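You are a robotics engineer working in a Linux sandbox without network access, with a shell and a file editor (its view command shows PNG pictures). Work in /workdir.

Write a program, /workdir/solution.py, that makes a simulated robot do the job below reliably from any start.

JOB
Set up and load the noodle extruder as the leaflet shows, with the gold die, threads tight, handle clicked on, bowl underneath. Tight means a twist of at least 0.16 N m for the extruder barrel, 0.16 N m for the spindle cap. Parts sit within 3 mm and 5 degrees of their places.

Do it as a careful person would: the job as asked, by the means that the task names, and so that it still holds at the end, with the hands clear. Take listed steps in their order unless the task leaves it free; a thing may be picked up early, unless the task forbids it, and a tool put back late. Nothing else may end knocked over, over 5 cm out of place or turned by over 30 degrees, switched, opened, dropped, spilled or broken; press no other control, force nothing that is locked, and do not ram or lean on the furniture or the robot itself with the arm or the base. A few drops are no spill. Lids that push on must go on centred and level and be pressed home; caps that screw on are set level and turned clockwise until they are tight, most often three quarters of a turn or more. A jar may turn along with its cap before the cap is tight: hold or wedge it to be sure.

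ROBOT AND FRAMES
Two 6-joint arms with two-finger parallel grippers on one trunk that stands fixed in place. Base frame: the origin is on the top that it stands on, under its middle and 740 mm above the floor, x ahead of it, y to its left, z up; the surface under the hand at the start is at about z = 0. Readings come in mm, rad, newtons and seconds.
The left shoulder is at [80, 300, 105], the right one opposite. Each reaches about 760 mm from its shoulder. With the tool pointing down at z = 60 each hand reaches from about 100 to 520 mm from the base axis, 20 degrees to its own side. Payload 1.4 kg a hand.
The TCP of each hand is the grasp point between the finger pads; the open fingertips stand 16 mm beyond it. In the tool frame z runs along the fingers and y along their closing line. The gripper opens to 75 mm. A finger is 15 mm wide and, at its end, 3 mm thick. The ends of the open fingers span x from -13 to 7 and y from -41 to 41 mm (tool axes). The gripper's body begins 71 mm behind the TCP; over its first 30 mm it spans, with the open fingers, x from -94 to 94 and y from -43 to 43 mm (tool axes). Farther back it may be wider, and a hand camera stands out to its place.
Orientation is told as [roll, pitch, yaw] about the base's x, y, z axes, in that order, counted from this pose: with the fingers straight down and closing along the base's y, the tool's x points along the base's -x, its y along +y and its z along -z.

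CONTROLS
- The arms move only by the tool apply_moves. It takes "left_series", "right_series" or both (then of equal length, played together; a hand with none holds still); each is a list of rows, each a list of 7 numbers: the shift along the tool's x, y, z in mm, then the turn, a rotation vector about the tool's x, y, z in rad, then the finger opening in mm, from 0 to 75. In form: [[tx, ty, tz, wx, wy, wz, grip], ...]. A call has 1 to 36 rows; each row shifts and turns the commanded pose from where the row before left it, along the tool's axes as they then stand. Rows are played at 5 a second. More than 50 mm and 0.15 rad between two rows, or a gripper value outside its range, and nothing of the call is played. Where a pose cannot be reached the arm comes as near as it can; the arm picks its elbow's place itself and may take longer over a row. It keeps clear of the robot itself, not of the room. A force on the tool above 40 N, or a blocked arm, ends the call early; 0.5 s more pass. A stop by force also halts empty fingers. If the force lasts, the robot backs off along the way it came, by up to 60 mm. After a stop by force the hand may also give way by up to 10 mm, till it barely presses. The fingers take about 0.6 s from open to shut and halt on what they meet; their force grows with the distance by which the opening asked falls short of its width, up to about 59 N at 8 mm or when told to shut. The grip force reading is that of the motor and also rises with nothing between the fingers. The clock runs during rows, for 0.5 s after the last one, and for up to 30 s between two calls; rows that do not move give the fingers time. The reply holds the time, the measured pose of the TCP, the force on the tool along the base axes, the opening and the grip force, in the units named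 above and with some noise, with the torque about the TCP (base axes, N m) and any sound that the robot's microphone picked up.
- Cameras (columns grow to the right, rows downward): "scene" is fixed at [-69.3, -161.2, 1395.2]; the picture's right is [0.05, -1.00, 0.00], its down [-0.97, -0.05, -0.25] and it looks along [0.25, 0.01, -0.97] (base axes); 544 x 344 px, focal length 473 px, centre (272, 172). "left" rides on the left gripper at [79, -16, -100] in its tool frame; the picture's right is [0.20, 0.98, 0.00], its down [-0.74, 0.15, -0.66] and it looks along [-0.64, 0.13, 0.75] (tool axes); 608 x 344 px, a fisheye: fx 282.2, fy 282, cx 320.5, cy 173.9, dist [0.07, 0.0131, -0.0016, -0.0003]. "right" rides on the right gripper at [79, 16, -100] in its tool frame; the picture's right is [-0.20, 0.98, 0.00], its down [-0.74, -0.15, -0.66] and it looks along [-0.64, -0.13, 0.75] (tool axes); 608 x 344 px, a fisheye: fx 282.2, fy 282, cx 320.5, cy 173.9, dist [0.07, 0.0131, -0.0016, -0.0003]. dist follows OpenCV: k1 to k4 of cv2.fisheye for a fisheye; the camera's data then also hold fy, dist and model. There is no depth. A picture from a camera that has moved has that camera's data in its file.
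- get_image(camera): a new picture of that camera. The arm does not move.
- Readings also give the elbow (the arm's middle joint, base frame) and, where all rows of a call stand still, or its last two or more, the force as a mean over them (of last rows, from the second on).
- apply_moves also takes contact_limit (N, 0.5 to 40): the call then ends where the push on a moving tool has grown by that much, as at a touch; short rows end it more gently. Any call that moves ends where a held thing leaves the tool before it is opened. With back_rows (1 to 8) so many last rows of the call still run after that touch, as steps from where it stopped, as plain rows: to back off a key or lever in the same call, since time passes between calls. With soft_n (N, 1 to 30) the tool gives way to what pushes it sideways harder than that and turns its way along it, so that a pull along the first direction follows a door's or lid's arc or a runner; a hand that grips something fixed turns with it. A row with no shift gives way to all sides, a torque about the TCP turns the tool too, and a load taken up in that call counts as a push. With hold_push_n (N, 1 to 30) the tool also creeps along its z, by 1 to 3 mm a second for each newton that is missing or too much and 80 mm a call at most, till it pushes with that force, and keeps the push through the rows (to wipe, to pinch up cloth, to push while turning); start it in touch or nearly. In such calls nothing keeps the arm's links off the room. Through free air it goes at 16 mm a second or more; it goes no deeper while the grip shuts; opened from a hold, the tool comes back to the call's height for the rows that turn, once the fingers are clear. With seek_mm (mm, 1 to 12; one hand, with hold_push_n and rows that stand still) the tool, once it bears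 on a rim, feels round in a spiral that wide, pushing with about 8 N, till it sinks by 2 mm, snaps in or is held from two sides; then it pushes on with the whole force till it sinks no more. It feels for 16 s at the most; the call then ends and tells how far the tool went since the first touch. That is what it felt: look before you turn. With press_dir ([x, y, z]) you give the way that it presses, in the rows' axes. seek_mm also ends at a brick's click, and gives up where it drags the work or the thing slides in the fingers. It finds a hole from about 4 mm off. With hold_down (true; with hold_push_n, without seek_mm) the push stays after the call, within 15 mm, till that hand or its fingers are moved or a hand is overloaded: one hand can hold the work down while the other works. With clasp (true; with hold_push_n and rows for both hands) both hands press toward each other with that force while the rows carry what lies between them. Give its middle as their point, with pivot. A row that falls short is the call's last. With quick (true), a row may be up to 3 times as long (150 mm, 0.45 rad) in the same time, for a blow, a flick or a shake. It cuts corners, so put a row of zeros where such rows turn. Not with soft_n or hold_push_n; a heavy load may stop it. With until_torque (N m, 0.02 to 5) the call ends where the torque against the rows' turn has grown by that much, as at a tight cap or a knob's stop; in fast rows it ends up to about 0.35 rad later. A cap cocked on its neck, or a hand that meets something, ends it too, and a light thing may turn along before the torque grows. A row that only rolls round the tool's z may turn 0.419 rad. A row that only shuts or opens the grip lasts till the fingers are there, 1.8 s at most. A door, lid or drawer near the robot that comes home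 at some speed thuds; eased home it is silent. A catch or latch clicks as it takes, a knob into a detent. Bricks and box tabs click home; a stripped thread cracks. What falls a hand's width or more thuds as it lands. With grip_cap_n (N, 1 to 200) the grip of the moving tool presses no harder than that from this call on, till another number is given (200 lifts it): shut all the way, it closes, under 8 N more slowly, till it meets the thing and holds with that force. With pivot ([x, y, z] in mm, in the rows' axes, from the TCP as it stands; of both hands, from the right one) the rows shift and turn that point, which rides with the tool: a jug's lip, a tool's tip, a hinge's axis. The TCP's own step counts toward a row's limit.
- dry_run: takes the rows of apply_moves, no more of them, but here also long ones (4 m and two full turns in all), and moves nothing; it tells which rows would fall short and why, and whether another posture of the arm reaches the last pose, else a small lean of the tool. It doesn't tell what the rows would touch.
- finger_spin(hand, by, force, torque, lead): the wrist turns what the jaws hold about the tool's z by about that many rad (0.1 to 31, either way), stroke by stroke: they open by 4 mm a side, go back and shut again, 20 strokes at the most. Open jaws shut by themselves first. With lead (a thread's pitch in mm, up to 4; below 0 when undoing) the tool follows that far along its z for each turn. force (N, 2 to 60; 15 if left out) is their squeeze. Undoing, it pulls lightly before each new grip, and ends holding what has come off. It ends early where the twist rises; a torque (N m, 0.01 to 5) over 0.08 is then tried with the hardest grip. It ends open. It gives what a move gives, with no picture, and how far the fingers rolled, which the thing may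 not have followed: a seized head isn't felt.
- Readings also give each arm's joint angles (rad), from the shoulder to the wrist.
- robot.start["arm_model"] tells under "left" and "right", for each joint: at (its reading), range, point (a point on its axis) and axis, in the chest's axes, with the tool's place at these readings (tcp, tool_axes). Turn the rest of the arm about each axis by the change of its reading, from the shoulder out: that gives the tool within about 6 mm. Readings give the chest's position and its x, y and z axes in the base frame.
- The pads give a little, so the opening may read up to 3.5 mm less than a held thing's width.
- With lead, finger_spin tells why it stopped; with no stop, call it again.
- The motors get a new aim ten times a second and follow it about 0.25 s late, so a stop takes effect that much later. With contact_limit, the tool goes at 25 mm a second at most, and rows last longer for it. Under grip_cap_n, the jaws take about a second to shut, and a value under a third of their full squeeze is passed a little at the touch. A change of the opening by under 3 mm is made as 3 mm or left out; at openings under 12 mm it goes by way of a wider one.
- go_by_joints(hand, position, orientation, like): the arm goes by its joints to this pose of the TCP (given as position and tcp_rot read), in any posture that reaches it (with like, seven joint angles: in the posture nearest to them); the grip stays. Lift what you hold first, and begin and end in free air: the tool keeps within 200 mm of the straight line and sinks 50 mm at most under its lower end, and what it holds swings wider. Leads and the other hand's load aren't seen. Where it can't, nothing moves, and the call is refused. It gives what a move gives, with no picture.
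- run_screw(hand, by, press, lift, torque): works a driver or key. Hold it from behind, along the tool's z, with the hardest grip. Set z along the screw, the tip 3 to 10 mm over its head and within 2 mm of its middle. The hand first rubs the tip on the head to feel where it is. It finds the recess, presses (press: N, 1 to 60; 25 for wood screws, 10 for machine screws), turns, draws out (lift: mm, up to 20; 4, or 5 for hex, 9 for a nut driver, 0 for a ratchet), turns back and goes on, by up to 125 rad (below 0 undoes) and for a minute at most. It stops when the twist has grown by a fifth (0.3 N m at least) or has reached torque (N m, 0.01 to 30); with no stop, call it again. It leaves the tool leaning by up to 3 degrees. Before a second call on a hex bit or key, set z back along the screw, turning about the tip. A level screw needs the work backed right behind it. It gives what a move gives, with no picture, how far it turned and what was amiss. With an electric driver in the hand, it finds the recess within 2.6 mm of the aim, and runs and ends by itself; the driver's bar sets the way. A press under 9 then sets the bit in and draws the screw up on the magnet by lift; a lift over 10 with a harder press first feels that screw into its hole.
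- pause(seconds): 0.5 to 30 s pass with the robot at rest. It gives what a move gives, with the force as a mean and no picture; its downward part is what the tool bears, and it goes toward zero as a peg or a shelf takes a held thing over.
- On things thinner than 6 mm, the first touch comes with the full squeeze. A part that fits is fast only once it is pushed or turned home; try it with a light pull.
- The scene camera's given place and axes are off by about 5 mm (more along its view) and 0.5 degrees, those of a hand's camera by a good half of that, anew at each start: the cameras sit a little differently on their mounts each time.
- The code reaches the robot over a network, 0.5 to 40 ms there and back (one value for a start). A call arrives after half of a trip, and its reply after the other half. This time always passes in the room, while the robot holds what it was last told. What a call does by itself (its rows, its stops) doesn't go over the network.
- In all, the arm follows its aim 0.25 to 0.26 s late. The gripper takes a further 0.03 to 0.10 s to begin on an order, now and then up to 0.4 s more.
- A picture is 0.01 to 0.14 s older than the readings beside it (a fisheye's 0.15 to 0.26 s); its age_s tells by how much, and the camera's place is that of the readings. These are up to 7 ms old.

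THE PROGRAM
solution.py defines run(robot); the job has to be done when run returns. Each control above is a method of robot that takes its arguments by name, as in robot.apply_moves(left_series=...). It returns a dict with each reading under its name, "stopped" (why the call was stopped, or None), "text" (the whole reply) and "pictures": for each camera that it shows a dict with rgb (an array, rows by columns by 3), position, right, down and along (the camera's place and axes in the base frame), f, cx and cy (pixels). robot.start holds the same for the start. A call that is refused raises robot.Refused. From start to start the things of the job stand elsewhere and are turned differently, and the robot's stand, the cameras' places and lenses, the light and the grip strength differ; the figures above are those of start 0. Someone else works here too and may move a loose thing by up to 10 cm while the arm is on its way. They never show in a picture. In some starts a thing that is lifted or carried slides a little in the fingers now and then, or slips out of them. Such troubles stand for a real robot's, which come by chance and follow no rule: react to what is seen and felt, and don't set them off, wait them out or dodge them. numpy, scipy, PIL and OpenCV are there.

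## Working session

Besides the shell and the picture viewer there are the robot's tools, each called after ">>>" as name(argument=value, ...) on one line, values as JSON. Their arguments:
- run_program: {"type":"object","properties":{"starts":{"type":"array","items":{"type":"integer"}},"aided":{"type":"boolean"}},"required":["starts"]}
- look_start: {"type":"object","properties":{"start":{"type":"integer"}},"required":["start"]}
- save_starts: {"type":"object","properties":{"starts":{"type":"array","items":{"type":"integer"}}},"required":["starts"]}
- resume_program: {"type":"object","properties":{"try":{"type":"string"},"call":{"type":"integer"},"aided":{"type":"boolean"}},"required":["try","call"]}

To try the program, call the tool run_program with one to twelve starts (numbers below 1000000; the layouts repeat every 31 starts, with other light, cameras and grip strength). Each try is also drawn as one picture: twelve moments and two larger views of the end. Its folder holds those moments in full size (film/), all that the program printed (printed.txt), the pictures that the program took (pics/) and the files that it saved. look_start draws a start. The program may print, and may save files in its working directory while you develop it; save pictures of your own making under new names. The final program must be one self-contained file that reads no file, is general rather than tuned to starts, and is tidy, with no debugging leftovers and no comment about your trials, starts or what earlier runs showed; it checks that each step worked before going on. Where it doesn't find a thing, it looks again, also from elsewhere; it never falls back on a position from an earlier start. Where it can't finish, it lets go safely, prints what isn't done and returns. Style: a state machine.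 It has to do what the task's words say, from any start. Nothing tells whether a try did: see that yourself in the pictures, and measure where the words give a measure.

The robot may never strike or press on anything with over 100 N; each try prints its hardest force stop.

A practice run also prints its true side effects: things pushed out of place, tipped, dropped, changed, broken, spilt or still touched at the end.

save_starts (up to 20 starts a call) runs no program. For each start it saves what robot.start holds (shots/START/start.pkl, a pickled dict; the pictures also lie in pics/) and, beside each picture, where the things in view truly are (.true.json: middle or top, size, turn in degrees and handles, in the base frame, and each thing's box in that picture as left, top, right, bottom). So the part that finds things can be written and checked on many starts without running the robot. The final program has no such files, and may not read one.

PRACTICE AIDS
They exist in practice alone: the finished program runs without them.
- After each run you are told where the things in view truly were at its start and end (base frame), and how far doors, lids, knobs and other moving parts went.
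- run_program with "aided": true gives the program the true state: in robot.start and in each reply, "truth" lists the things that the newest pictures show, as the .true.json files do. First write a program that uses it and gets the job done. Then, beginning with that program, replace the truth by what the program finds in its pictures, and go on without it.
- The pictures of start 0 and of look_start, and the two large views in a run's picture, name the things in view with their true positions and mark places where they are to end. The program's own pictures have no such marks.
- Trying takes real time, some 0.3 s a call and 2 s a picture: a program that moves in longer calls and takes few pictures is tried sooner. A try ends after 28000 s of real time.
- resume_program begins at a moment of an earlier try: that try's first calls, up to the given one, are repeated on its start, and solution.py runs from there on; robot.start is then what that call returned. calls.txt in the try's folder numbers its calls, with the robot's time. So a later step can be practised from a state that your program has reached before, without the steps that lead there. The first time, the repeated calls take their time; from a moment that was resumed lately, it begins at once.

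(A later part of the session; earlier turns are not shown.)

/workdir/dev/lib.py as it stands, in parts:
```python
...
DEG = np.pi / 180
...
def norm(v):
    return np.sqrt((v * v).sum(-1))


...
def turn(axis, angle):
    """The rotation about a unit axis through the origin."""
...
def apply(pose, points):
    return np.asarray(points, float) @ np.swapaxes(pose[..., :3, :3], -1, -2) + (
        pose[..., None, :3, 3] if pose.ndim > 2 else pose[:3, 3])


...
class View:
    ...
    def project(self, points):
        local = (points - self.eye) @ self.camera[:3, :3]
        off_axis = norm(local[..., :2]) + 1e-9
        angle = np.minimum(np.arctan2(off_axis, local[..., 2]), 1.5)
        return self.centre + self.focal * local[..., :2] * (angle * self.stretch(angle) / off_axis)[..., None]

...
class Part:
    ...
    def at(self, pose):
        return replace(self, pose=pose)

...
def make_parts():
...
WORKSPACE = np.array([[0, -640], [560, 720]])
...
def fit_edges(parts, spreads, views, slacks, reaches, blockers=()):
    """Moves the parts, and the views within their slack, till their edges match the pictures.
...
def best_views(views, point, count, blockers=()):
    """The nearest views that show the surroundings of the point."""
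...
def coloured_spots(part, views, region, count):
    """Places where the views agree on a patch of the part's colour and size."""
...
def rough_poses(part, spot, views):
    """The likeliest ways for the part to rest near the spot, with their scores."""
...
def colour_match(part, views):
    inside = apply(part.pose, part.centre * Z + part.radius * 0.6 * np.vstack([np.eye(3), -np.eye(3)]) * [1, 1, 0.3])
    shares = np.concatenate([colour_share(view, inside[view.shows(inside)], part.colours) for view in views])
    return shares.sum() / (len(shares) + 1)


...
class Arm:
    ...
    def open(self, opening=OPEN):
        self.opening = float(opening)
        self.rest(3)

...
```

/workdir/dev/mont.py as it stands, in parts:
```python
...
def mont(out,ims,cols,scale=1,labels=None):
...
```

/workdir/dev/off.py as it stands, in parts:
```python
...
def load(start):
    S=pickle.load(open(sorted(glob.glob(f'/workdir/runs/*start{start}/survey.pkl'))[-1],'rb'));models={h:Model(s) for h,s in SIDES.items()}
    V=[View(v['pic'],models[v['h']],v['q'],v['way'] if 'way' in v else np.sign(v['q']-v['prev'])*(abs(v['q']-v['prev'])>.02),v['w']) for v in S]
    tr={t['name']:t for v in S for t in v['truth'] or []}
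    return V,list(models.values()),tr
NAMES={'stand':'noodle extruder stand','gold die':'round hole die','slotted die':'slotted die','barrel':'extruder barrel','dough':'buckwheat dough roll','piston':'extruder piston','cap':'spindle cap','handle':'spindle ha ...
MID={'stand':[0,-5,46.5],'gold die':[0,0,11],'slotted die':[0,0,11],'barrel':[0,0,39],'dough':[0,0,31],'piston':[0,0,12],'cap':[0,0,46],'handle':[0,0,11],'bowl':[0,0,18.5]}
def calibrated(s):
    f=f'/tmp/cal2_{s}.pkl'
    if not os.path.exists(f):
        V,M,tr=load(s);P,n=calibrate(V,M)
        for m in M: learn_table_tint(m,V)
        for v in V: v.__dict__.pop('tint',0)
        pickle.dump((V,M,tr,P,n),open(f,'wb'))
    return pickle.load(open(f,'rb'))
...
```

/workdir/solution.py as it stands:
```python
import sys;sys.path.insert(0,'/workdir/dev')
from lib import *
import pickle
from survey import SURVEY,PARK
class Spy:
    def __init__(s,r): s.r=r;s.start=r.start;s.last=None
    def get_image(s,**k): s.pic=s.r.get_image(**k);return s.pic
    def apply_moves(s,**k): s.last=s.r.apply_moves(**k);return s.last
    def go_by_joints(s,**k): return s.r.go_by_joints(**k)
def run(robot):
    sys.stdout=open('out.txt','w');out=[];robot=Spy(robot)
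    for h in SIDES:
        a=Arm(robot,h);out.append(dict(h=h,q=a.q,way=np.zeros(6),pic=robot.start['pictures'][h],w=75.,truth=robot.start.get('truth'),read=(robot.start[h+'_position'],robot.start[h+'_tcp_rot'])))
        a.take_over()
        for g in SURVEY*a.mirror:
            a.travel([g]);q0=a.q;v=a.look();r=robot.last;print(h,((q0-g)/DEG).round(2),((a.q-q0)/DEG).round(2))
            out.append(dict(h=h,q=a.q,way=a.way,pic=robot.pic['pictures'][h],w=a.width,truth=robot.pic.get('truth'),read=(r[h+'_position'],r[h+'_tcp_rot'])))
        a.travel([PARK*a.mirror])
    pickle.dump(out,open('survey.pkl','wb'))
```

View /workdir/start0/pics/000_scene.png

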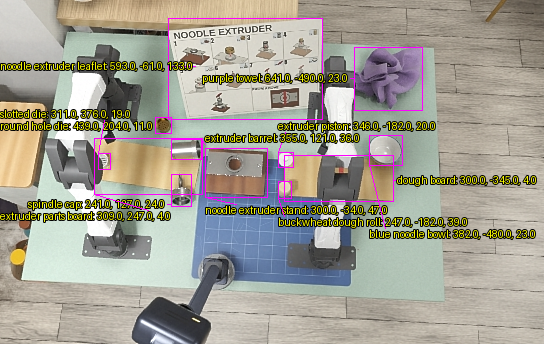

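```bash
cd /workdir; ls /tmp/cal2_* /tmp/found*; cat dev/mont.py; cat > dev/t13.py <<'EOF'
from off import *
def frame(s):
    """truth -> my frame"""
    V,M,tr,P,n=calibrated(s);F=pickle.load(open(f'/tmp/found{s}.pkl','rb'))
    A=np.array([apply(F[k],MID[k]) for k in F]);B=np.array([tr[NAMES[k]]['centre'] for k in F]);ok=norm(A-B)<40
    for _ in range(3):
        a,b=A[ok].mean(0),B[ok].mean(0);Rm=Rotation.align_vectors(np.vstack([A[ok]-a,300*Z]),np.vstack([B[ok]-b,300*Z]))[0];E=Rm.apply(B-b)+a-A;ok=norm(E)<max(5,2*np.median(norm(E)))
    T=np.eye(4);T[:3,:3]=Rm.as_matrix();T[:3,3]=a-Rm.apply(b);return T
if __name__=='__main__':
    ims=[]
    for s in sys.argv[1:]:
        V,M,tr,P,n=calibrated(s);T=frame(s);c=apply(T,tr['spindle cap']['centre']);print(s,tr['spindle cap'],c)
        for v in best_views(V,c,5):
            u=v.project(c);r=60*282/norm(c-v.eye);im=cv2.getRectSubPix(v.rgb,(int(2*r),int(2*r)),tuple(u));ims.append(cv2.resize(im,(240,240),interpolation=cv2.INTER_CUBIC)[::-1,::-1,::-1])
    cv2.imwrite('view/a.png',np.vstack([np.hstack(ims[i:i+5]) for i in range(0,len(ims),5)]))
EOF
python3 dev/t13.py 37 39 42 45
```

```text
/tmp/cal2_33.pkl
/tmp/cal2_37.pkl
/tmp/cal2_38.pkl
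/tmp/cal2_39.pkl
/tmp/cal2_40.pkl
/tmp/cal2_41.pkl
/tmp/cal2_42.pkl
/tmp/cal2_43.pkl
/tmp/cal2_44.pkl
/tmp/cal2_45.pkl
/tmp/found33.pkl
/tmp/found37.pkl
/tmp/found38.pkl
/tmp/found39.pkl
/tmp/found40.pkl
/tmp/found41.pkl
/tmp/found42.pkl
/tmp/found43.pkl
/tmp/found44.pkl
/tmp/found45.pkl
import sys,cv2,numpy as np,os
# usage: mont.py out cols scale files...
def mont(out,ims,cols,scale=1,labels=None):
    L=[]
    for i,im in enumerate(ims):
        if scale!=1: im=cv2.resize(im,None,fx=scale,fy=scale,interpolation=cv2.INTER_CUBIC if scale>1 else cv2.INTER_AREA)
        im=im.copy()
        if labels: cv2.putText(im,str(labels[i]),(4,16),0,0.5,(0,0,255),1,cv2.LINE_AA)
        L.append(im)
    H=max(i.shape[0] for i in L);W=max(i.shape[1] for i in L)
    L=[cv2.copyMakeBorder(i,0,H-i.shape[0],0,W-i.shape[1],0) for i in L]
    while len(L)%cols: L.append(np.zeros_like(L[0]))
    cv2.imwrite(out,np.vstack([np.hstack(L[i:i+cols]) for i in range(0,len(L),cols)]))
if __name__=='__main__':
    f=sys.argv[4:];mont(sys.argv[1],[cv2.imread(x) for x in f],int(sys.argv[2]),float(sys.argv[3]),[os.path.basename(x)[:-4] for x in f])
37 {'name': 'spindle cap', 'centre': [213.0, 376.0, 37.0], 'size': [58.0, 58.0, 92.0], 'yaw': 167.0, 'tilt': 90, 'foot_top_z': [8.0, 66.0]} [206.97 379.55  35.51]
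39 {'name': 'spindle cap', 'centre': [165.0, 537.0, 24.0], 'size': [58.0, 58.0, 92.0], 'yaw': 169.0, 'tilt': 105, 'foot_top_z': [-19.0, 67.0]} [164.3  535.77  21.14]
42 {'name': 'spindle cap', 'centre': [390.0, 114.0, 21.0], 'size': [58.0, 58.0, 92.0], 'yaw': 120.0, 'tilt': 111, 'foot_top_z': [-27.0, 68.0]} [407.74 108.32  15.51]
45 {'name': 'spindle cap', 'centre': [170.0, 416.0, 24.0], 'size': [58.0, 58.0, 92.0], 'yaw': -36.0, 'tilt': 105, 'foot_top_z': [-20.0, 67.0]} [165.49 413.52  21.87]
```

View /workdir/view/a.png

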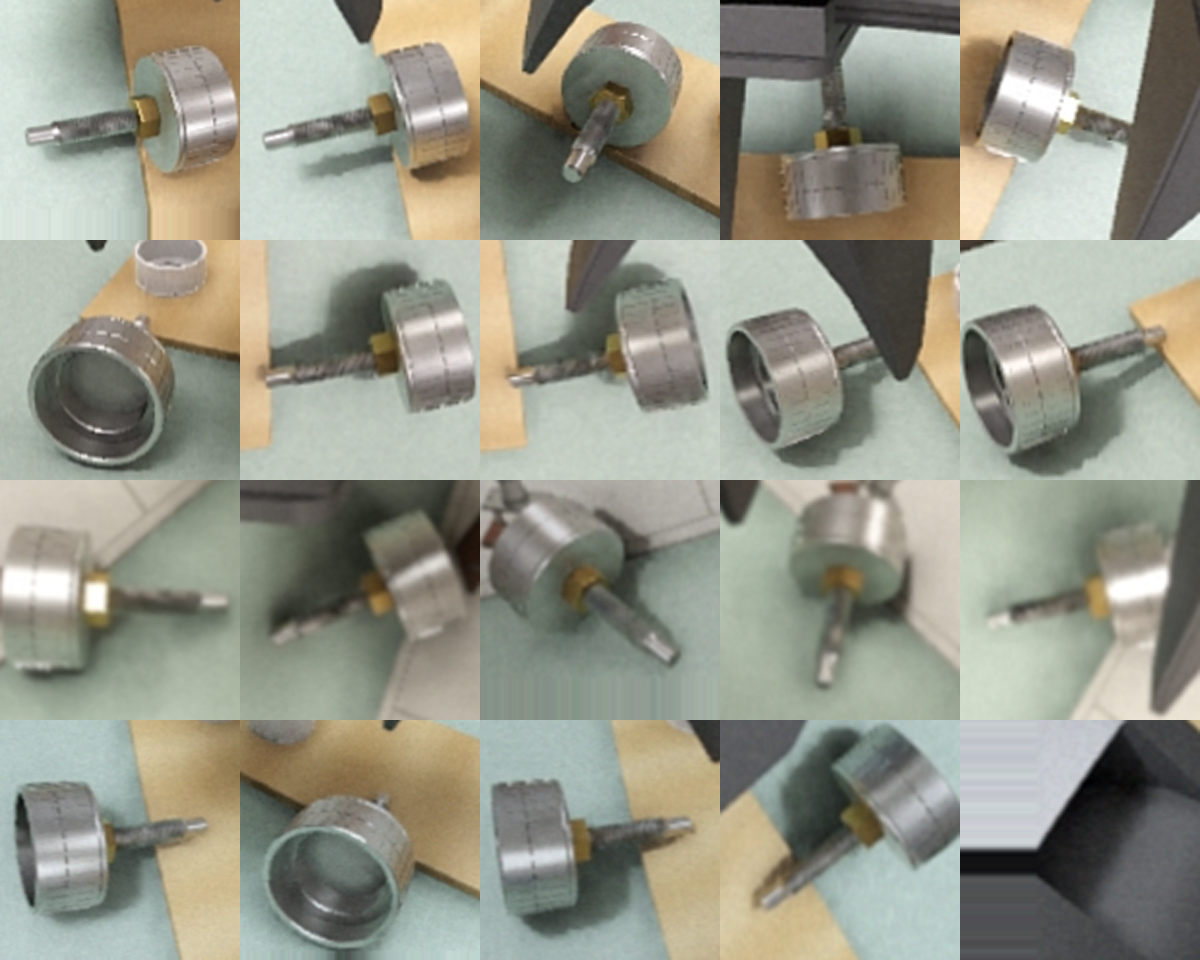

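```bash
cd /workdir; cat > dev/t14.py <<'EOF'
from off import *
from t13 import frame
for s in sys.argv[1:]:
    V,M,tr,P,n=calibrated(s);T=frame(s);c=apply(T,tr['spindle cap']['centre']);parts=make_parts();F=pickle.load(open(f'/tmp/found{s}.pkl','rb'))
    bl=[parts['stand'].at(F['stand'])];p=parts['cap']
    sp=coloured_spots(p,V,WORKSPACE,12);print(s,c.round(),sp[:,:2].tolist())
    for spot in sp:
        if norm((spot-c)[:2])<60:
            near=best_views(V,spot+25*Z,4,bl)
            for sc,pose in rough_poses(p,spot,near):
                g=p.at(pose);nn=[copy(v) for v in best_views(V,g.middle,6,bl)];e0=norm(apply(pose,[0,0,46])-c)
                su=fit_edges([g],[(8,12)],nn,[1.]*len(nn),(8,6,5,4,3,2.5,2,2),bl)[0][0]
                print('   %.2f col %.2f err %.0f -> sup %.2f err %.0f'%(sc,colour_match(p.at(pose),near),e0,su,norm(apply(g.pose,[0,0,46])-c)))
EOF
python3 dev/t14.py 37 39 42 45 33 44
```

```text
37 [207. 380.  36.] [[336.0, 488.0], [224.0, -152.0], [400.0, 192.0], [64.0, 224.0], [56.0, -224.0], [16.0, -16.0], [240.0, 368.0], [312.0, -352.0], [480.0, -144.0], [72.0, 360.0], [56.0, -368.0], [480.0, 656.0]]
   0.31 col 0.94 err 1 -> sup 0.55 err 3
   0.26 col 0.87 err 14 -> sup 0.49 err 10
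   0.21 col 0.94 err 11 -> sup 0.33 err 10
   0.22 col 0.93 err 64 -> sup 0.43 err 63
   0.18 col 0.91 err 4 -> sup 0.45 err 5
   0.12 col 0.70 err 37 -> sup 0.21 err 37
39 [164. 536.  21.] [[232.0, -48.0], [256.0, 552.0], [400.0, -296.0], [400.0, -336.0], [56.0, -224.0], [64.0, 232.0], [16.0, -16.0], [128.0, 528.0], [360.0, 232.0], [480.0, -104.0], [376.0, 264.0], [0.0, 32.0]]
   0.36 col 0.85 err 1 -> sup 0.66 err 2
   0.22 col 0.81 err 9 -> sup 0.58 err 5
   0.23 col 0.81 err 12 -> sup 0.42 err 9
   0.18 col 0.82 err 31 -> sup 0.28 err 30
   0.30 col 0.83 err 5 -> sup 0.65 err 3
   0.21 col 0.80 err 11 -> sup 0.36 err 6
42 [408. 108.  16.] [[304.0, -168.0], [280.0, 488.0], [336.0, 368.0], [328.0, 408.0], [80.0, -232.0], [280.0, -360.0], [88.0, 224.0], [80.0, 376.0], [48.0, -8.0], [72.0, -376.0], [408.0, -136.0], [488.0, 232.0]]
45 [165. 414.  22.] [[184.0, -128.0], [256.0, 480.0], [56.0, -232.0], [224.0, 224.0], [16.0, -24.0], [64.0, 224.0], [256.0, -368.0], [480.0, -160.0], [72.0, -352.0], [128.0, 424.0], [416.0, 208.0], [64.0, 360.0]]
   0.34 col 0.78 err 1 -> sup 0.56 err 2
   0.23 col 0.74 err 10 -> sup 0.41 err 8
   0.31 col 0.78 err 3 -> sup 0.54 err 3
   0.16 col 0.65 err 41 -> sup 0.19 err 41
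   0.24 col 0.77 err 64 -> sup 0.34 err 65
   0.17 col 0.76 err 30 -> sup 0.23 err 30
33 [419. 273.  27.] [[320.0, 408.0], [360.0, -136.0], [408.0, 240.0], [80.0, -224.0], [312.0, -392.0], [96.0, 216.0], [464.0, -232.0], [352.0, 168.0], [272.0, -424.0], [48.0, -16.0], [96.0, 368.0], [344.0, 128.0]]
   0.30 col 0.94 err 3 -> sup 0.55 err 2
   0.16 col 0.89 err 53 -> sup 0.23 err 54
   0.16 col 0.88 err 60 -> sup 0.23 err 60
   0.12 col 0.92 err 40 -> sup 0.24 err 42
   0.14 col 0.93 err 35 -> sup 0.24 err 38
   0.14 col 0.92 err 55 -> sup 0.25 err 55
44 [291. 119.  25.] [[336.0, 336.0], [256.0, -264.0], [56.0, -224.0], [264.0, 144.0], [400.0, 96.0], [64.0, 224.0], [320.0, -472.0], [296.0, -472.0], [32.0, -8.0], [360.0, 120.0], [72.0, -352.0], [488.0, -288.0]]
   0.44 col 0.73 err 5 -> sup 0.60 err 2
   0.35 col 0.72 err 9 -> sup 0.54 err 2
   0.28 col 0.74 err 12 -> sup 0.44 err 5
   0.24 col 0.62 err 16 -> sup 0.28 err 14
   0.26 col 0.74 err 65 -> sup 0.37 err 64
   0.21 col 0.72 err 23 -> sup 0.25 err 19
```

```bash
cd /workdir; cat > dev/t15.py <<'EOF'
from off import *
from t13 import frame
ims=[]
for s in sys.argv[1:]:
    V,M,tr,P,n=calibrated(s);T=frame(s);im=np.full((330,520,3),255,np.uint8)
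    px=lambda p:(int(260-p[1]/3),int(300-p[0]/3))
    for p,k in zip(P,n):
        if p[2]>-30 and k>2:
            c=(200,200,200) if p[2]<16 else tuple(int(x) for x in cv2.applyColorMap(np.uint8([[min(p[2],255)]]),cv2.COLORMAP_JET)[0,0]);cv2.circle(im,px(p),1,c,-1)
    for k in ('noodle extruder leaflet','purple towel'):
        if k in tr:
            t=tr[k];c=np.array(t['centre']);R=turn(Z,t['yaw']*DEG);cs=[apply(T,c+apply(R,np.array(t['size'])*[a,b,0]/2)) for a,b in((1,1),(1,-1),(-1,-1),(-1,1))];print(s,t)
            cv2.polylines(im,[np.array([px(q) for q in cs])],True,(0,0,0))
    cv2.putText(im,s,(4,16),0,.5,(0,0,255));ims.append(im)
mont('view/a.png',ims,3)
EOF
python3 dev/t15.py 33 38 42 43 44 45
```

```text
33 {'name': 'noodle extruder leaflet', 'centre': [530.0, -16.0, 133.0], 'size': [420.0, 193.0, 265.0], 'yaw': -84.0, 'tilt': 0, 'foot_top_z': [0.0, 265.0]}Traceback (most recent call last):
  File "/workdir/dev/t15.py", line 12, in <module>
    t=tr[k];c=np.array(t['centre']);R=turn(Z,t['yaw']*DEG);cs=[apply(T,c+apply(R,np.array(t['size'])*[a,b,0]/2)) for a,b in((1,1),(1,-1),(-1,-1),(-1,1))];print(s,t)
                                             ~^^^^^^^
KeyError: 'yaw'
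```

View /workdir/view/a.png

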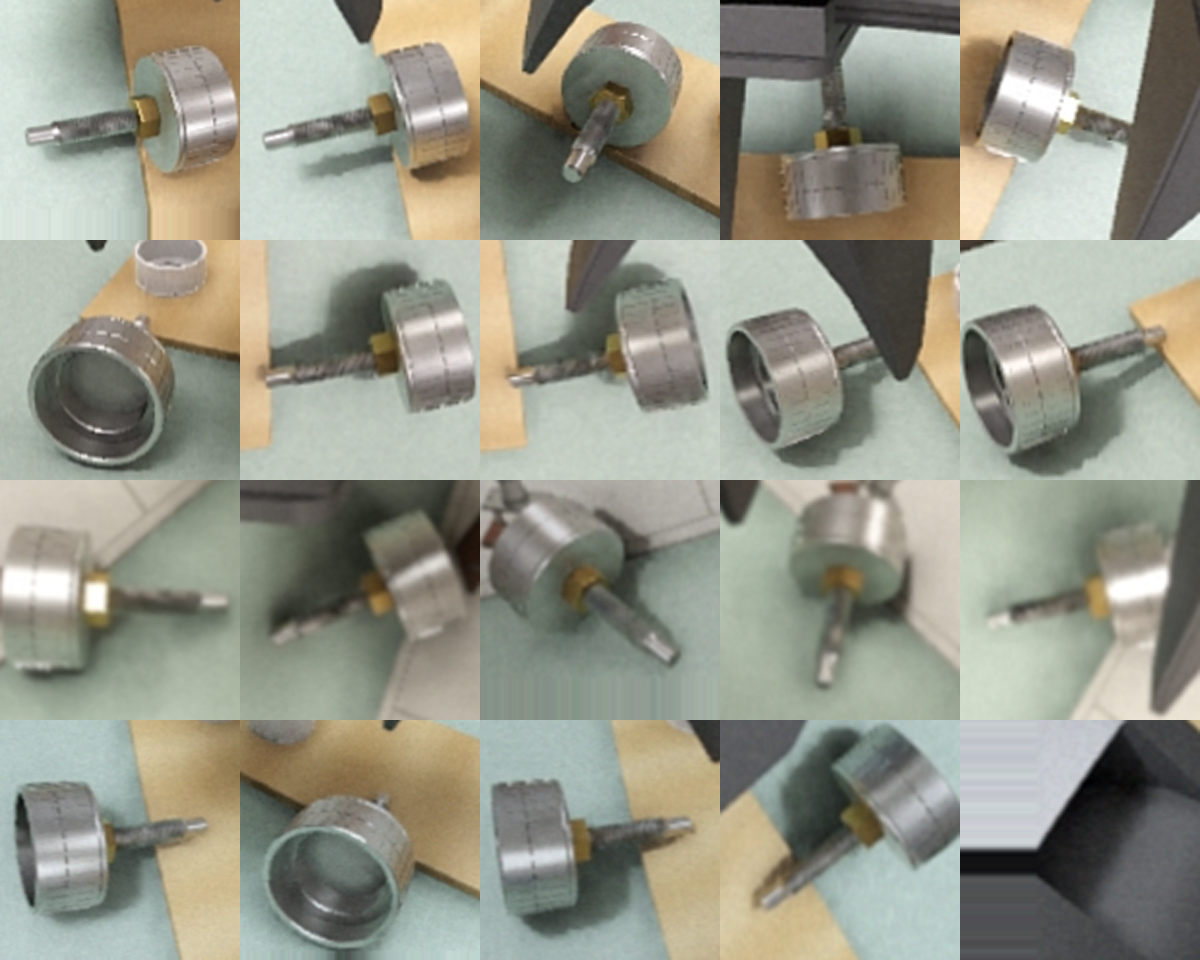

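```bash
cd /workdir; sed -i "s/t\['yaw'\]\*DEG/t.get('yaw',0)*DEG/" dev/t15.py; python3 dev/t15.py 33 38 42 43 44 45
```

```text
33 {'name': 'noodle extruder leaflet', 'centre': [530.0, -16.0, 133.0], 'size': [420.0, 193.0, 265.0], 'yaw': -84.0, 'tilt': 0, 'foot_top_z': [0.0, 265.0]}Traceback (most recent call last):
  File "/workdir/dev/t15.py", line 12, in <module>
    t=tr[k];c=np.array(t['centre']);R=turn(Z,t.get('yaw',0)*DEG);cs=[apply(T,c+apply(R,np.array(t['size'])*[a,b,0]/2)) for a,b in((1,1),(1,-1),(-1,-1),(-1,1))];print(s,t)
                                                                                                ~^^^^^^^^
KeyError: 'size'
```

```bash
cd /workdir; sed -i "s/np.array(t\['size'\])/np.array(t.get('size',[20,20,20]))/" dev/t15.py; python3 dev/t15.py 33 38 42 43 44 45
```

```text
33 {'name': 'noodle extruder leaflet', 'centre': [530.0, -16.0, 133.0], 'size': [420.0, 193.0, 265.0], 'yaw': -84.0, 'tilt': 0, 'foot_top_z': [0.0, 265.0]}
33 {'name': 'purple towel', 'centre': [641.0, -440.0, 23.0], 'corners': [[625.0, -312.0, 13.0], [530.0, -457.0, 9.0], [713.0, -556.0, 6.0], [746.0, -540.0, 18.0]], 'top_z': 82.0, 'own_corners': [[645.0, -359.0, 3.0], [530.0, -457.0, 9.0], [741.0, -499.0, 3.0], [609.0, -366.0, 48.0]], 'lies_open': 0.27}
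38 {'name': 'noodle extruder leaflet', 'centre': [559.0, 35.0, 133.0], 'size': [420.0, 193.0, 265.0], 'yaw': -97.0, 'tilt': 0, 'foot_top_z': [0.0, 265.0]}
38 {'name': 'purple towel', 'centre': [641.0, -440.0, 23.0], 'corners': [[625.0, -312.0, 13.0], [530.0, -457.0, 9.0], [713.0, -556.0, 6.0], [746.0, -540.0, 18.0]], 'top_z': 82.0, 'own_corners': [[645.0, -359.0, 3.0], [530.0, -457.0, 9.0], [741.0, -499.0, 3.0], [609.0, -366.0, 48.0]], 'lies_open': 0.27}
42 {'name': 'noodle extruder leaflet', 'centre': [515.0, 35.0, 133.0], 'size': [420.0, 193.0, 265.0], 'yaw': -103.0, 'tilt': 0, 'foot_top_z': [0.0, 265.0]}
42 {'name': 'purple towel', 'centre': [591.0, -390.0, 23.0], 'corners': [[575.0, -262.0, 13.0], [480.0, -407.0, 9.0], [663.0, -506.0, 6.0], [696.0, -490.0, 18.0]], 'top_z': 82.0, 'own_corners': [[595.0, -309.0, 3.0], [480.0, -407.0, 9.0], [691.0, -449.0, 3.0], [559.0, -316.0, 48.0]], 'lies_open': 0.27}
43 {'name': 'noodle extruder leaflet', 'centre': [583.0, -29.0, 133.0], 'size': [420.0, 193.0, 265.0], 'yaw': -101.0, 'tilt': 0, 'foot_top_z': [0.0, 265.0]}
43 {'name': 'purple towel', 'centre': [641.0, -440.0, 23.0], 'corners': [[625.0, -312.0, 13.0], [530.0, -457.0, 9.0], [713.0, -556.0, 6.0], [746.0, -540.0, 18.0]], 'top_z': 82.0, 'own_corners': [[645.0, -359.0, 3.0], [530.0, -457.0, 9.0], [741.0, -499.0, 3.0], [609.0, -366.0, 48.0]], 'lies_open': 0.27}
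44 {'name': 'noodle extruder leaflet', 'centre': [585.0, -91.0, 133.0], 'size': [420.0, 193.0, 265.0], 'yaw': -91.0, 'tilt': 0, 'foot_top_z': [0.0, 265.0]}
44 {'name': 'purple towel', 'centre': [641.0, -540.0, 23.0], 'corners': [[625.0, -412.0, 13.0], [530.0, -557.0, 9.0], [713.0, -656.0, 6.0], [746.0, -640.0, 18.0]], 'top_z': 82.0, 'own_corners': [[645.0, -459.0, 3.0], [530.0, -557.0, 9.0], [741.0, -599.0, 3.0], [609.0, -466.0, 48.0]], 'lies_open': 0.27}
45 {'name': 'noodle extruder leaflet', 'centre': [542.0, 45.0, 133.0], 'size': [420.0, 193.0, 265.0], 'yaw': -78.0, 'tilt': 0, 'foot_top_z': [0.0, 265.0]}
45 {'name': 'purple towel', 'centre': [591.0, -390.0, 23.0], 'corners': [[575.0, -262.0, 13.0], [480.0, -407.0, 9.0], [663.0, -506.0, 6.0], [696.0, -490.0, 18.0]], 'top_z': 82.0, 'own_corners': [[595.0, -309.0, 3.0], [480.0, -407.0, 9.0], [691.0, -449.0, 3.0], [559.0, -316.0, 48.0]], 'lies_open': 0.27}
```

View /workdir/view/a.png

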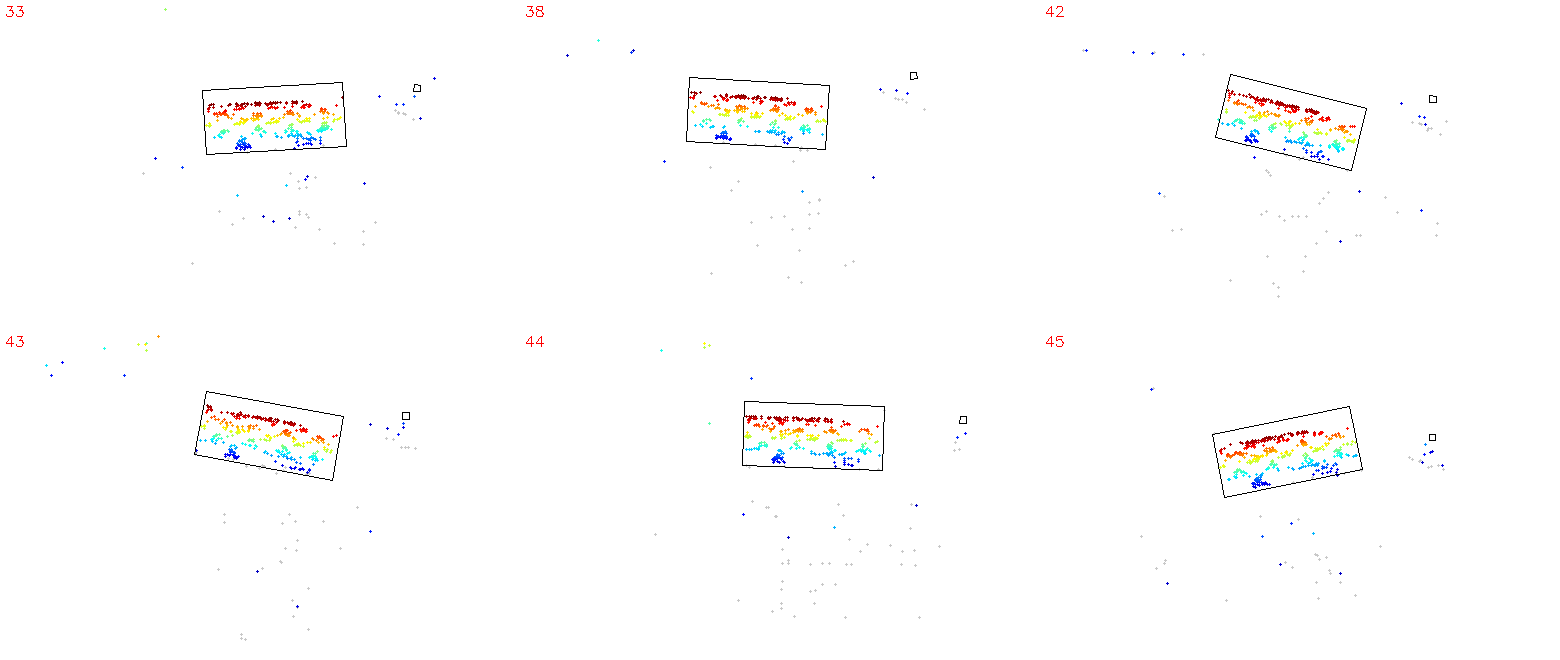

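```bash
cd /workdir; ls -t dev/*.py | head -40 | xargs wc -c; cat dev/mot.py; ls runs; ls runs/02[0-6]*
```

```text
   845 dev/t15.py
   835 dev/t14.py
  1020 dev/t13.py
  1078 dev/t6.py
 46326 dev/lib.py
  1072 dev/t10.py
   642 dev/t12.py
  1956 dev/off.py
  1063 dev/survey2.py
   736 dev/t11.py
  2017 dev/t9.py
   421 dev/t8.py
   515 dev/t7.py
  1473 dev/t5.py
  1452 dev/t4.py
  1962 dev/survey.py
  4234 dev/choose.py
   707 dev/t3.py
   532 dev/t2.py
  1007 dev/t1.py
  3848 dev/pl.py
   807 dev/sid2.py
  1366 dev/sid.py
  5184 dev/ex.py
   605 dev/show.py
  3291 dev/f3.py
   972 dev/f2.py
  1473 dev/f1.py
  2596 dev/m3.py
  7286 dev/cal.py
  1373 dev/cal2.py
  1097 dev/m2.py
  2954 dev/meas.py
  5697 dev/vis.py
  2071 dev/fiterr.py
  5422 dev/sfm.py
  4180 dev/mot.py
   846 dev/mont.py
  2103 dev/kin.py
123064 total
from kin import *
import pickle, os
def rows_for(poses,start,grip):
    out=[];M=start
    for P in poses:
        D=inv(M)@P;out.append([*map(float,D[:3,3]),*map(float,lg(D[:3,:3])),float(grip)]);M=P
    return out
def line(A,B,step=40,ang=0.13):
    w=lg(A[:3,:3].T@B[:3,:3]);n=int(max(1,np.ceil(np.linalg.norm(B[:3,3]-A[:3,3])/step),np.ceil(np.linalg.norm(w)/ang)))
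    return [T(A[:3,:3]@rv(w*k/n),A[:3,3]+(B[:3,3]-A[:3,3])*k/n) for k in range(1,n+1)]
def jline(h,A,B,step=45,ang=0.14):
    a,b=ik(h,A),ik(h,B)
    for n in range(1,200):
        P=[A]+[fk(h,a+(b-a)*k/n) for k in range(1,n+1)]
        if all(np.linalg.norm(p[:3,3]-q[:3,3])<step and np.linalg.norm(lg(p[:3,:3].T@q[:3,:3]))<ang for p,q in zip(P,P[1:])): return P[1:]
class Bot:
    def __init__(s,robot):
        s.r=robot;s.last=robot.start;s.cmd={h:reading(robot.start,h) for h in SIDE};s.grip={h:75. for h in SIDE};s.log=[]
    def note(s,tag,r,h=None):
        s.last=r
        s.log.append((tag,{k:v for k,v in r.items()},{h:s.cmd[h].copy() for h in SIDE}))
        if h:
            M=reading(r,h);print(tag,h,'t%.1f'%r['time'],'err',M[:3,3]-s.cmd[h][:3,3],np.degrees(lg(M[:3,:3]@s.cmd[h][:3,:3].T)),'dq',np.degrees(canon(h,r[h+'_joint angles'])-ik(h,s.cmd[h])).round(1),'F',r[h+'_force'],'Tq',r[h+'_torque'],'w',r[h+'_grip_width'],r[h+'_grip_force'],r['stopped'],list(r.get('pictures',{})))
    def play(s,h,poses,grip=None,tag='mv',**kw):
        if grip is not None: s.grip[h]=grip
        for i in range(0,len(poses),36):
            r=s.r.apply_moves(**{h+'_series':rows_for(poses[i:i+36],s.cmd[h],s.grip[h])},**kw)
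            s.cmd[h]=poses[i:i+36][-1];s.note(tag,r,h)
            if r['stopped']: print(r['text']);break
        return r
    def goj(s,h,M,**kw): return s.play(h,jline(h,s.cmd[h],M)+[M],**kw)
    def gol(s,h,M,step=40,**kw): return s.play(h,line(s.cmd[h],M,step)+[M],**kw)
    def sync(s,h,M):
        r=s.r.go_by_joints(hand=h,position=list(map(float,M[:3,3])),orientation=list(map(float,Ro.from_matrix(M[:3,:3]@DOWN).as_euler('xyz'))))
        s.cmd[h]=M;s.note('sync',r,h);return r
    def pic(s,h):
        r=s.r.get_image(camera=h);s.note('pic',r);return r
    def save(s): pickle.dump((s.r.start,s.log),open('log.pkl','wb'))
CAM={'left':T(np.array([[0.2025,-0.7386,-0.6430],[0.9793,0.1523,0.1335],[-0.0007,-0.6567,0.7541]]),[79,-16,-100.2]),
     'right':T(np.array([[-0.2025,-0.7386,-0.6430],[0.9793,-0.1523,-0.1335],[0.0007,-0.6567,0.7541]]),[79,16,-100.2])}
for h in CAM: CAM[h][:3,:3]=Ro.from_matrix(CAM[h][:3,:3]).as_matrix()
HULL=np.array([[0,41,16],[0,-41,16],[-94,43,-71],[-94,-43,-71],[94,43,-71],[94,-43,-71],[100,0,-100],[-44,0,-166]])
def rand_view(h,target,dmin,dmax,rng,zmin=110,xmax=470):
    for _ in range(200000):
        a=rng.uniform(LO+0.06,HI-0.06)
        a[0]=rng.uniform(-1.5,1.5);a[1]=rng.uniform(-0.6,1.2);a[2]=rng.uniform(0.9,2.6);a[3]=rng.uniform(0.3,1.48);a[4]=rng.uniform(-.9,.9)
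        M=fk(h,a);C=M@CAM[h];v=(inv(C)@[*target,1])[:3];d=np.linalg.norm(v)
        if not(dmin<d<dmax) or v[2]<0: continue
        if not(-0.45<v[1]/v[2]<-0.15 and abs(v[0]/v[2])<0.5): continue
        P=HULL@M[:3,:3].T+M[:3,3]
        if P[:,2].min()<zmin or P[:,0].max()>xmax+0.5*P[:,2].min() or P[:,0].min()<130 or (P[:,1]*SIDE[h]).min()<-150: continue
        return M
def proj(pic,C,X):
    v=(np.asarray(X,float)-C[:3,3])@C[:3,:3]
    if pic.get('model')!='fisheye': return np.stack([pic['cx']+pic['f']*v[...,0]/v[...,2],pic['cy']+pic['f']*v[...,1]/v[...,2]],-1)
    r=np.hypot(v[...,0],v[...,1])+1e-12;th=np.arctan2(r,v[...,2]);k=pic['dist'];t2=th*th
    s=th*(1+t2*(k[0]+t2*(k[1]+t2*(k[2]+t2*k[3]))))/r
    return np.stack([pic['cx']+pic['f']*s*v[...,0],pic['cy']+pic['fy']*s*v[...,1]],-1)
def unproj(pic,uv):
    uv=np.asarray(uv,float);x=(uv[...,0]-pic['cx'])/pic['f'];y=(uv[...,1]-pic['cy'])/pic.get('fy',pic['f'])
    if pic.get('model')!='fisheye':
        v=np.stack([x,y,np.ones_like(x)],-1);return v/np.linalg.norm(v,axis=-1,keepdims=True)
    r=np.hypot(x,y)+1e-12;th=r.copy();k=pic['dist']
    for _ in range(8):
        t2=th*th;th=r/(1+t2*(k[0]+t2*(k[1]+t2*(k[2]+t2*k[3]))))
    return np.stack([np.sin(th)*x/r,np.sin(th)*y/r,np.cos(th)],-1)
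002_start1
004_start0
005_start0
006_start0
007_start0
008_start0
009_start0
010_start0
011_start0
012_start0
013_start0
014_start0
015_start0
016_start0
017_start0
018_start0
019_start0
020_start0
021_start0
022_start0
023_start0
024_start0
025_start0
026_start0
027_start31
027_start32
027_start33
027_start34
027_start35
027_start36
028_start37
028_start38
028_start39
028_start40
028_start41
028_start42
029_start33
029_start38
029_start42
029_start43
029_start44
029_start45
runs/020_start0:
calls.txt
film
film.png
log.pkl
out.txt
pics
printed.txt
solution.py

runs/021_start0:
calls.txt
film
film.png
log.pkl
out.txt
pics
printed.txt
solution.py

runs/022_start0:
calls.txt
film
film.png
log.pkl
out.txt
pics
printed.txt
solution.py

runs/023_start0:
calls.txt
film
film.png
log.pkl
out.txt
pics
printed.txt
solution.py

runs/024_start0:
calls.txt
film
film.png
log.pkl
out.txt
pics
printed.txt
solution.py

runs/025_start0:
calls.txt
film
film.png
log.pkl
out.txt
pics
printed.txt
solution.py

runs/026_start0:
calls.txt
film
film.png
log.pkl
out.txt
pics
printed.txt
solution.py
```

```bash
cd /workdir; cat dev/ex.py; for r in 022 024 025 026; do echo "== $r"; cat runs/${r}_start0/solution.py; done
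```

```text
# experiment harness for start 0 with the offline calibration
import sys,pickle;sys.path.insert(0,'/workdir/dev')
import cal2
from cal import *
import os
if not os.path.exists('/workdir/dev/x0.pkl'):
    pickle.dump(pickle.load(open('/workdir/dev/sfm0b.pkl','rb'))[2],open('/workdir/dev/x0.pkl','wb'))
X0=pickle.load(open('/workdir/dev/x0.pkl','rb'));W0=pickle.load(open('/workdir/dev/W0.pkl','rb'))
def mount(h):
    p=X0[:46] if h=='left' else X0[46:];return CAM[h]@T(rv(p[9:12]),p[6:9])
def cam(h,a): return W0@cal2.campose(X0,dict(h=h,a=a,dir=np.zeros(6)))[0]
def tool(h,a): return cam(h,a)@inv(mount(h))
def solve(h,M):
    N=M.copy()
    for _ in range(5):
        a=ik(h,N)
        if a is None: raise Exception('unreachable')
        N=N@inv(tool(h,a))@M
    return N
def marg(h,M):
    try: return margin(h,solve(h,M))
    except Exception: return -1
def frame(z,y,p):
    z=np.array(z,float);z/=np.linalg.norm(z);y=np.array(y,float);y-=z*(y@z);y/=np.linalg.norm(y);return T(np.c_[np.cross(y,z),y,z],p)
def lean(az,tilt,p,flip=False):
    az,tilt=np.radians([az,tilt]);M=T(rpy(0,-tilt,az),p)
    return M@T(rz(np.pi),[0,0,0]) if flip else M
def spin(M,c,a): return T(rz(a),np.array(c)-rz(a)@np.array(c))@M
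class E:
    def __init__(s,robot,state=None):
        sys.stdout=open('out.txt','w',buffering=1)
        s.r=robot;s.last=robot.start;s.cmd={h:reading(robot.start,h) for h in SIDE};s.grip={h:75. for h in SIDE};s.log=[];s.n=0
        if state: s.cmd,s.grip=state
    def a(s,h): return canon(h,s.last[h+'_joint angles'])
    def at(s,h): return tool(h,s.a(h))
    def note(s,tag,r,h):
        s.last=r;s.n+=1;s.log.append((tag,dict(r),pickle.loads(pickle.dumps((s.cmd,s.grip)))))
        M=s.at(h);R=reading(r,h)
        print(s.n,tag,h[0],'t%.0f'%r['time'],'at',M[:3,3].round(1),'e',(R[:3,3]-s.cmd[h][:3,3]).round(1),np.degrees(lg(R[:3,:3]@s.cmd[h][:3,:3].T)).round(1),'F',np.round(r.get(h+'_mean force',r[h+'_force']),1),'T',r[h+'_torque'],'w',r[h+'_grip_width'],r[h+'_grip_force'],r['stopped'] or '',' | '.join(l for l in r['text'].split('\n') if not l.startswith(('time:','left_','right_','chest','left joints','right joints'))))
    def raw(s,h,poses,grip=None,tag='mv',**kw):
        if grip is not None: s.grip[h]=grip
        for i in range(0,len(poses),36):
            r=s.r.apply_moves(**{h+'_series':rows_for(poses[i:i+36],s.cmd[h],s.grip[h])},**kw)
            s.cmd[h]=poses[i:i+36][-1];s.note(tag,r,h)
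            if r['stopped']: break
        return r
    def goj(s,h,M,**kw): N=solve(h,M);return s.raw(h,jline(h,s.cmd[h],N)+[N],**kw)
    def gol(s,h,M,step=30,**kw): N=solve(h,M);return s.raw(h,line(s.cmd[h],N,step)+[N],**kw)
    def hold(s,h,n=1,**kw): return s.raw(h,[s.cmd[h]]*n,**kw)
    def fine(s,h,M,tol=.8):
        for _ in range(5):
            e=M[:3,3]-s.at(h)[:3,3]
            if np.linalg.norm(e)<tol: break
            s.raw(h,[tr(*(e*.8))@s.cmd[h]],tag='fine')
    def sync(s,h,M):
        N=solve(h,M);r=s.r.go_by_joints(hand=h,position=list(map(float,N[:3,3])),orientation=list(map(float,Ro.from_matrix(N[:3,:3]@DOWN).as_euler('xyz'))))
        s.cmd[h]=N;s.note('sync',r,h);return r
    def pic(s,h,tag=''):
        r=s.r.get_image(camera=h);s.n+=1;s.log.append(('pic',dict(r,h=h,tag=tag,C=None if h=='scene' else cam(h,s.a(h)),a=None if h=='scene' else s.a(h),tools={k:s.at(k) for k in SIDE}),pickle.loads(pickle.dumps((s.cmd,s.grip)))))
        print(s.n,'pic',h,tag,[(t['name'][-6:],t['centre'],t['yaw'],t['tilt']) for t in r.get('truth',[]) if any(k in t['name'] for k in s.watch)]);return r
    watch=()
    def save(s): pickle.dump((s.r.start,s.log),open('log.pkl','wb'))
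def state(run,call):
    return pickle.load(open(f'/workdir/runs/{run}/log.pkl','rb'))[1][call-1][2]
def fine2(s,h,M,tol=.7,pt=(0,0,20),w=(1,1,.3),n=8,d=np.radians(.22)):
    N=solve(h,M);at=ik(h,N)
    for _ in range(n):
        a=s.a(h);err=at-a;e=(tf(M,pt)-tf(s.at(h),pt))*w
        if np.linalg.norm(e)<tol and np.abs(err).max()<np.radians(.6): return True
        c=ik(h,s.cmd[h]);sg=np.sign(err);mv=np.abs(err)>np.radians([.06,.08,.08,.12,.12,.3])
        c=np.where(mv,at+sg*np.clip((c-a)*sg,d*.5,np.radians(.8)),a+.5*(c-a))
        s.raw(h,[fk(h,c)],tag='fine');print('      ',np.degrees(at-s.a(h)).round(2),np.degrees(c-s.a(h)).round(2),(tf(M,pt)-tf(s.at(h),pt)).round(1))
E.fine=fine2
def fine3(s,h,M,tol=.8,pt=(0,0,20),w=(1,1,.3),n=6,gain=.8):
    for _ in range(n):
        A=s.at(h);e=tf(M,pt)-tf(A,pt);r=lg(M[:3,:3]@A[:3,:3].T)
        if np.linalg.norm(e*w)<tol and np.linalg.norm(r)<.012: return True
        c=tf(s.cmd[h],pt);R=rv(r*.6);s.raw(h,[T(R,c-R@c+e*gain)@s.cmd[h]],tag='fine')
E.fine=fine3
def logof(run): return pickle.load(open(f'/workdir/runs/{run}/log.pkl','rb'))[1]
def tool_at(run,n,h): return tool(h,canon(h,logof(run)[n-1][1][h+'_joint angles']))
def truth(e,name,h='left'):
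    e.watch=(name,);r=e.pic(h);t=[t for t in r['truth'] if name in t['name']];return t[0] if t else None
def servo(e,h,name,goal,n=5):
    for k in range(n):
        t=truth(e,name,h);d=np.array(goal,float)-t['centre']
        if np.abs(d[:2]).max()<.6 and abs(d[2])<1.6: break
        e.raw(h,[tr(*(np.clip(d,-4,4)*.7))@e.cmd[h]],tag='fine')
== 022
import sys;sys.path.insert(0,'/workdir/dev')
from pl import *
def run(robot):
    e=E(robot,state('019_start0',23))
    try:
        L,R='left','right';ring=np.array([305.2,-34.3,159]);rad=np.radians;A=range(-180,180,10)
        e.raw(L,[tr(0,0,-8)@e.cmd[L],tr(0,0,-16)@e.cmd[L]]);servo(e,L,'cap',[303,-33.3,210]);C=e.cmd[L]
        f=np.array([np.cos(rad(-20)),np.sin(rad(-20)),0]);s=np.cross([0,0,1],f);z=np.array([0,0,1.]);pt=tf(inv(e.at(L)),ring+[0,0,5])
        for F in (2,4):
            for ef,es in ((0,0),(0,2.5),(0,-2.5),(2,0),(-2,0)):
                w=f*ef+s*es;res=[];P=lambda df,ds,dz,F:pushed(L,tr(*(w+f*df+s*ds+z*dz))@C,[0,0,-F],pt)
                e.raw(L,line(e.cmd[L],P(-5,0,0,0),5)+[P(-5,0,-6*k/5,F*k/5) for k in range(1,6)]);res.append(quiet(e,'cap',L))
                e.raw(L,[P(-5+12*k/35,6*np.sin(k*np.pi/3),-6-3*k/35,F) for k in range(36)]);res.append(quiet(e,'cap',L))
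                e.raw(L,[P(7-7*k/11,5*(1-k/12)*np.sin(k*np.pi/3),-12,F) for k in range(12)]);res.append(quiet(e,'cap',L))
                print('##',F,ef,es,res)
                e.raw(L,line(e.cmd[L],tr(0,0,14)@C,4))
    finally: e.save()
== 024
import sys;sys.path.insert(0,'/workdir/dev')
from pl import *
def run(robot):
    e=E(robot,state('023_start0',60))
    try:
        L,R='left','right';rad=np.radians;ring=np.array([305.2,-34.3,0])
        e.gol(L,e.at(L)@tr(0,0,-100));e.goj(L,lean(0,40,[330,260,220]))
        e.watch=('handle',);g=grasp(13,40,0,0,8);D=tr(300,-351,8);G=D@g
        e.goj(R,G@tr(0,0,-50),grip=50);e.pic(R,'pre');e.gol(R,G,step=15);e.fine(R,G,w=(1,1,1),tol=1.2,pt=(0,0,8))
        e.hold(R,1,grip=0,grip_cap_n=50);e.pic(R,'gripped');g=inv(D)@e.at(R)
        e.gol(R,tr(0,0,100)@G);e.pic(R,'lifted');P=lambda z:T(rz(0),ring+[0,0,z])@g
        print([marg(R,P(z)) for z in (225,245,265)])
        e.goj(R,tr(0,-130,0)@P(262));e.gol(R,P(258));e.fine(R,P(250),pt=inv(g)[:3,3]);servo(e,R,'handle',[305.2,-34.2,255]);e.pic(R,'over')
    finally: e.save()
== 025
import sys;sys.path.insert(0,'/workdir/dev')
from pl import *
def run(robot):
    e=E(robot,state('024_start0',21))
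    try:
        L,R='left','right';rad=np.radians;ring=np.array([305.2,-34.3,0])
        e.sync(R,e.at(R));servo(e,R,'handle',[305.2,-34.2,253]);C=e.cmd[R];pt=tf(inv(e.at(R)),ring+[0,0,242])
        for k in range(1,6): e.raw(R,[tr(0,0,-3*k)@C]);truth(e,'handle',R)
        C=e.cmd[R]
        for F in range(3,28,3): e.raw(R,[pushed(R,C,[0,0,-F+d],pt) for d in (2,1,0)]);truth(e,'handle',R)
    finally: e.save()
== 026
import sys;sys.path.insert(0,'/workdir/dev')
from pl import *
def run(robot):
    e=E(robot,state('025_start0',24))
    try:
        L,R='left','right';rad=np.radians;ring=np.array([305.2,-34.3,0])
        A=e.at(R);pt=tf(inv(A),ring+[0,0,242]);C=solve(R,A)
        e.raw(R,[pushed(R,C,[0,0,-F],pt) for F in (12,9,6,3,0)]);e.hold(R,1,grip=50);e.gol(R,tr(0,-40,0)@lean(0,55,A[:3,3]+[0,0,25]));e.gol(R,lean(0,55,[300,-200,270]));truth(e,'handle',R)
        e.watch=('bowl',);B=T(rv([.1,.15,0]),[379,-478,4.8])
        gg=lambda az,s:T(rz(rad(az)),[0,0,0])@tr(-47.5,0,30)@lean(0,25,[0,0,0])@T(rz(s*np.pi/2),[0,0,-8])
        for s in (1,-1): print(s,[(az,round(marg(R,B@gg(az,s)),2),round(marg(R,tr(305,-34,15)@gg(az,s)),2)) for az in range(-90,91,30)])
        s=1 if marg(R,tr(305,-34,15)@gg(0,1))>marg(R,tr(305,-34,15)@gg(0,-1)) else -1
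        az=best(R,lambda a:[B@gg(a,s),B@gg(a,s)@tr(0,0,-50)],range(-90,91,10),30);G=B@gg(az,s)
        e.goj(R,G@tr(0,0,-50),grip=30);e.pic(R,'pre');e.gol(R,G,step=15);e.fine(R,G,w=(1,1,1),tol=1.2,pt=(0,0,8));e.pic(R,'at')
        e.hold(R,1,grip=0,grip_cap_n=40);e.pic(R,'gripped');g=gg(0,s)
        e.gol(R,tr(0,0,60)@G);e.pic(R,'lifted');P=lambda x,z:tr(305+x,-34.3,z)@g
        e.goj(R,tr(0,-200,0)@P(-20,80));e.pic(R,'level');e.gol(R,P(-75,60));e.pic(R,'front')
    finally: e.save()
```

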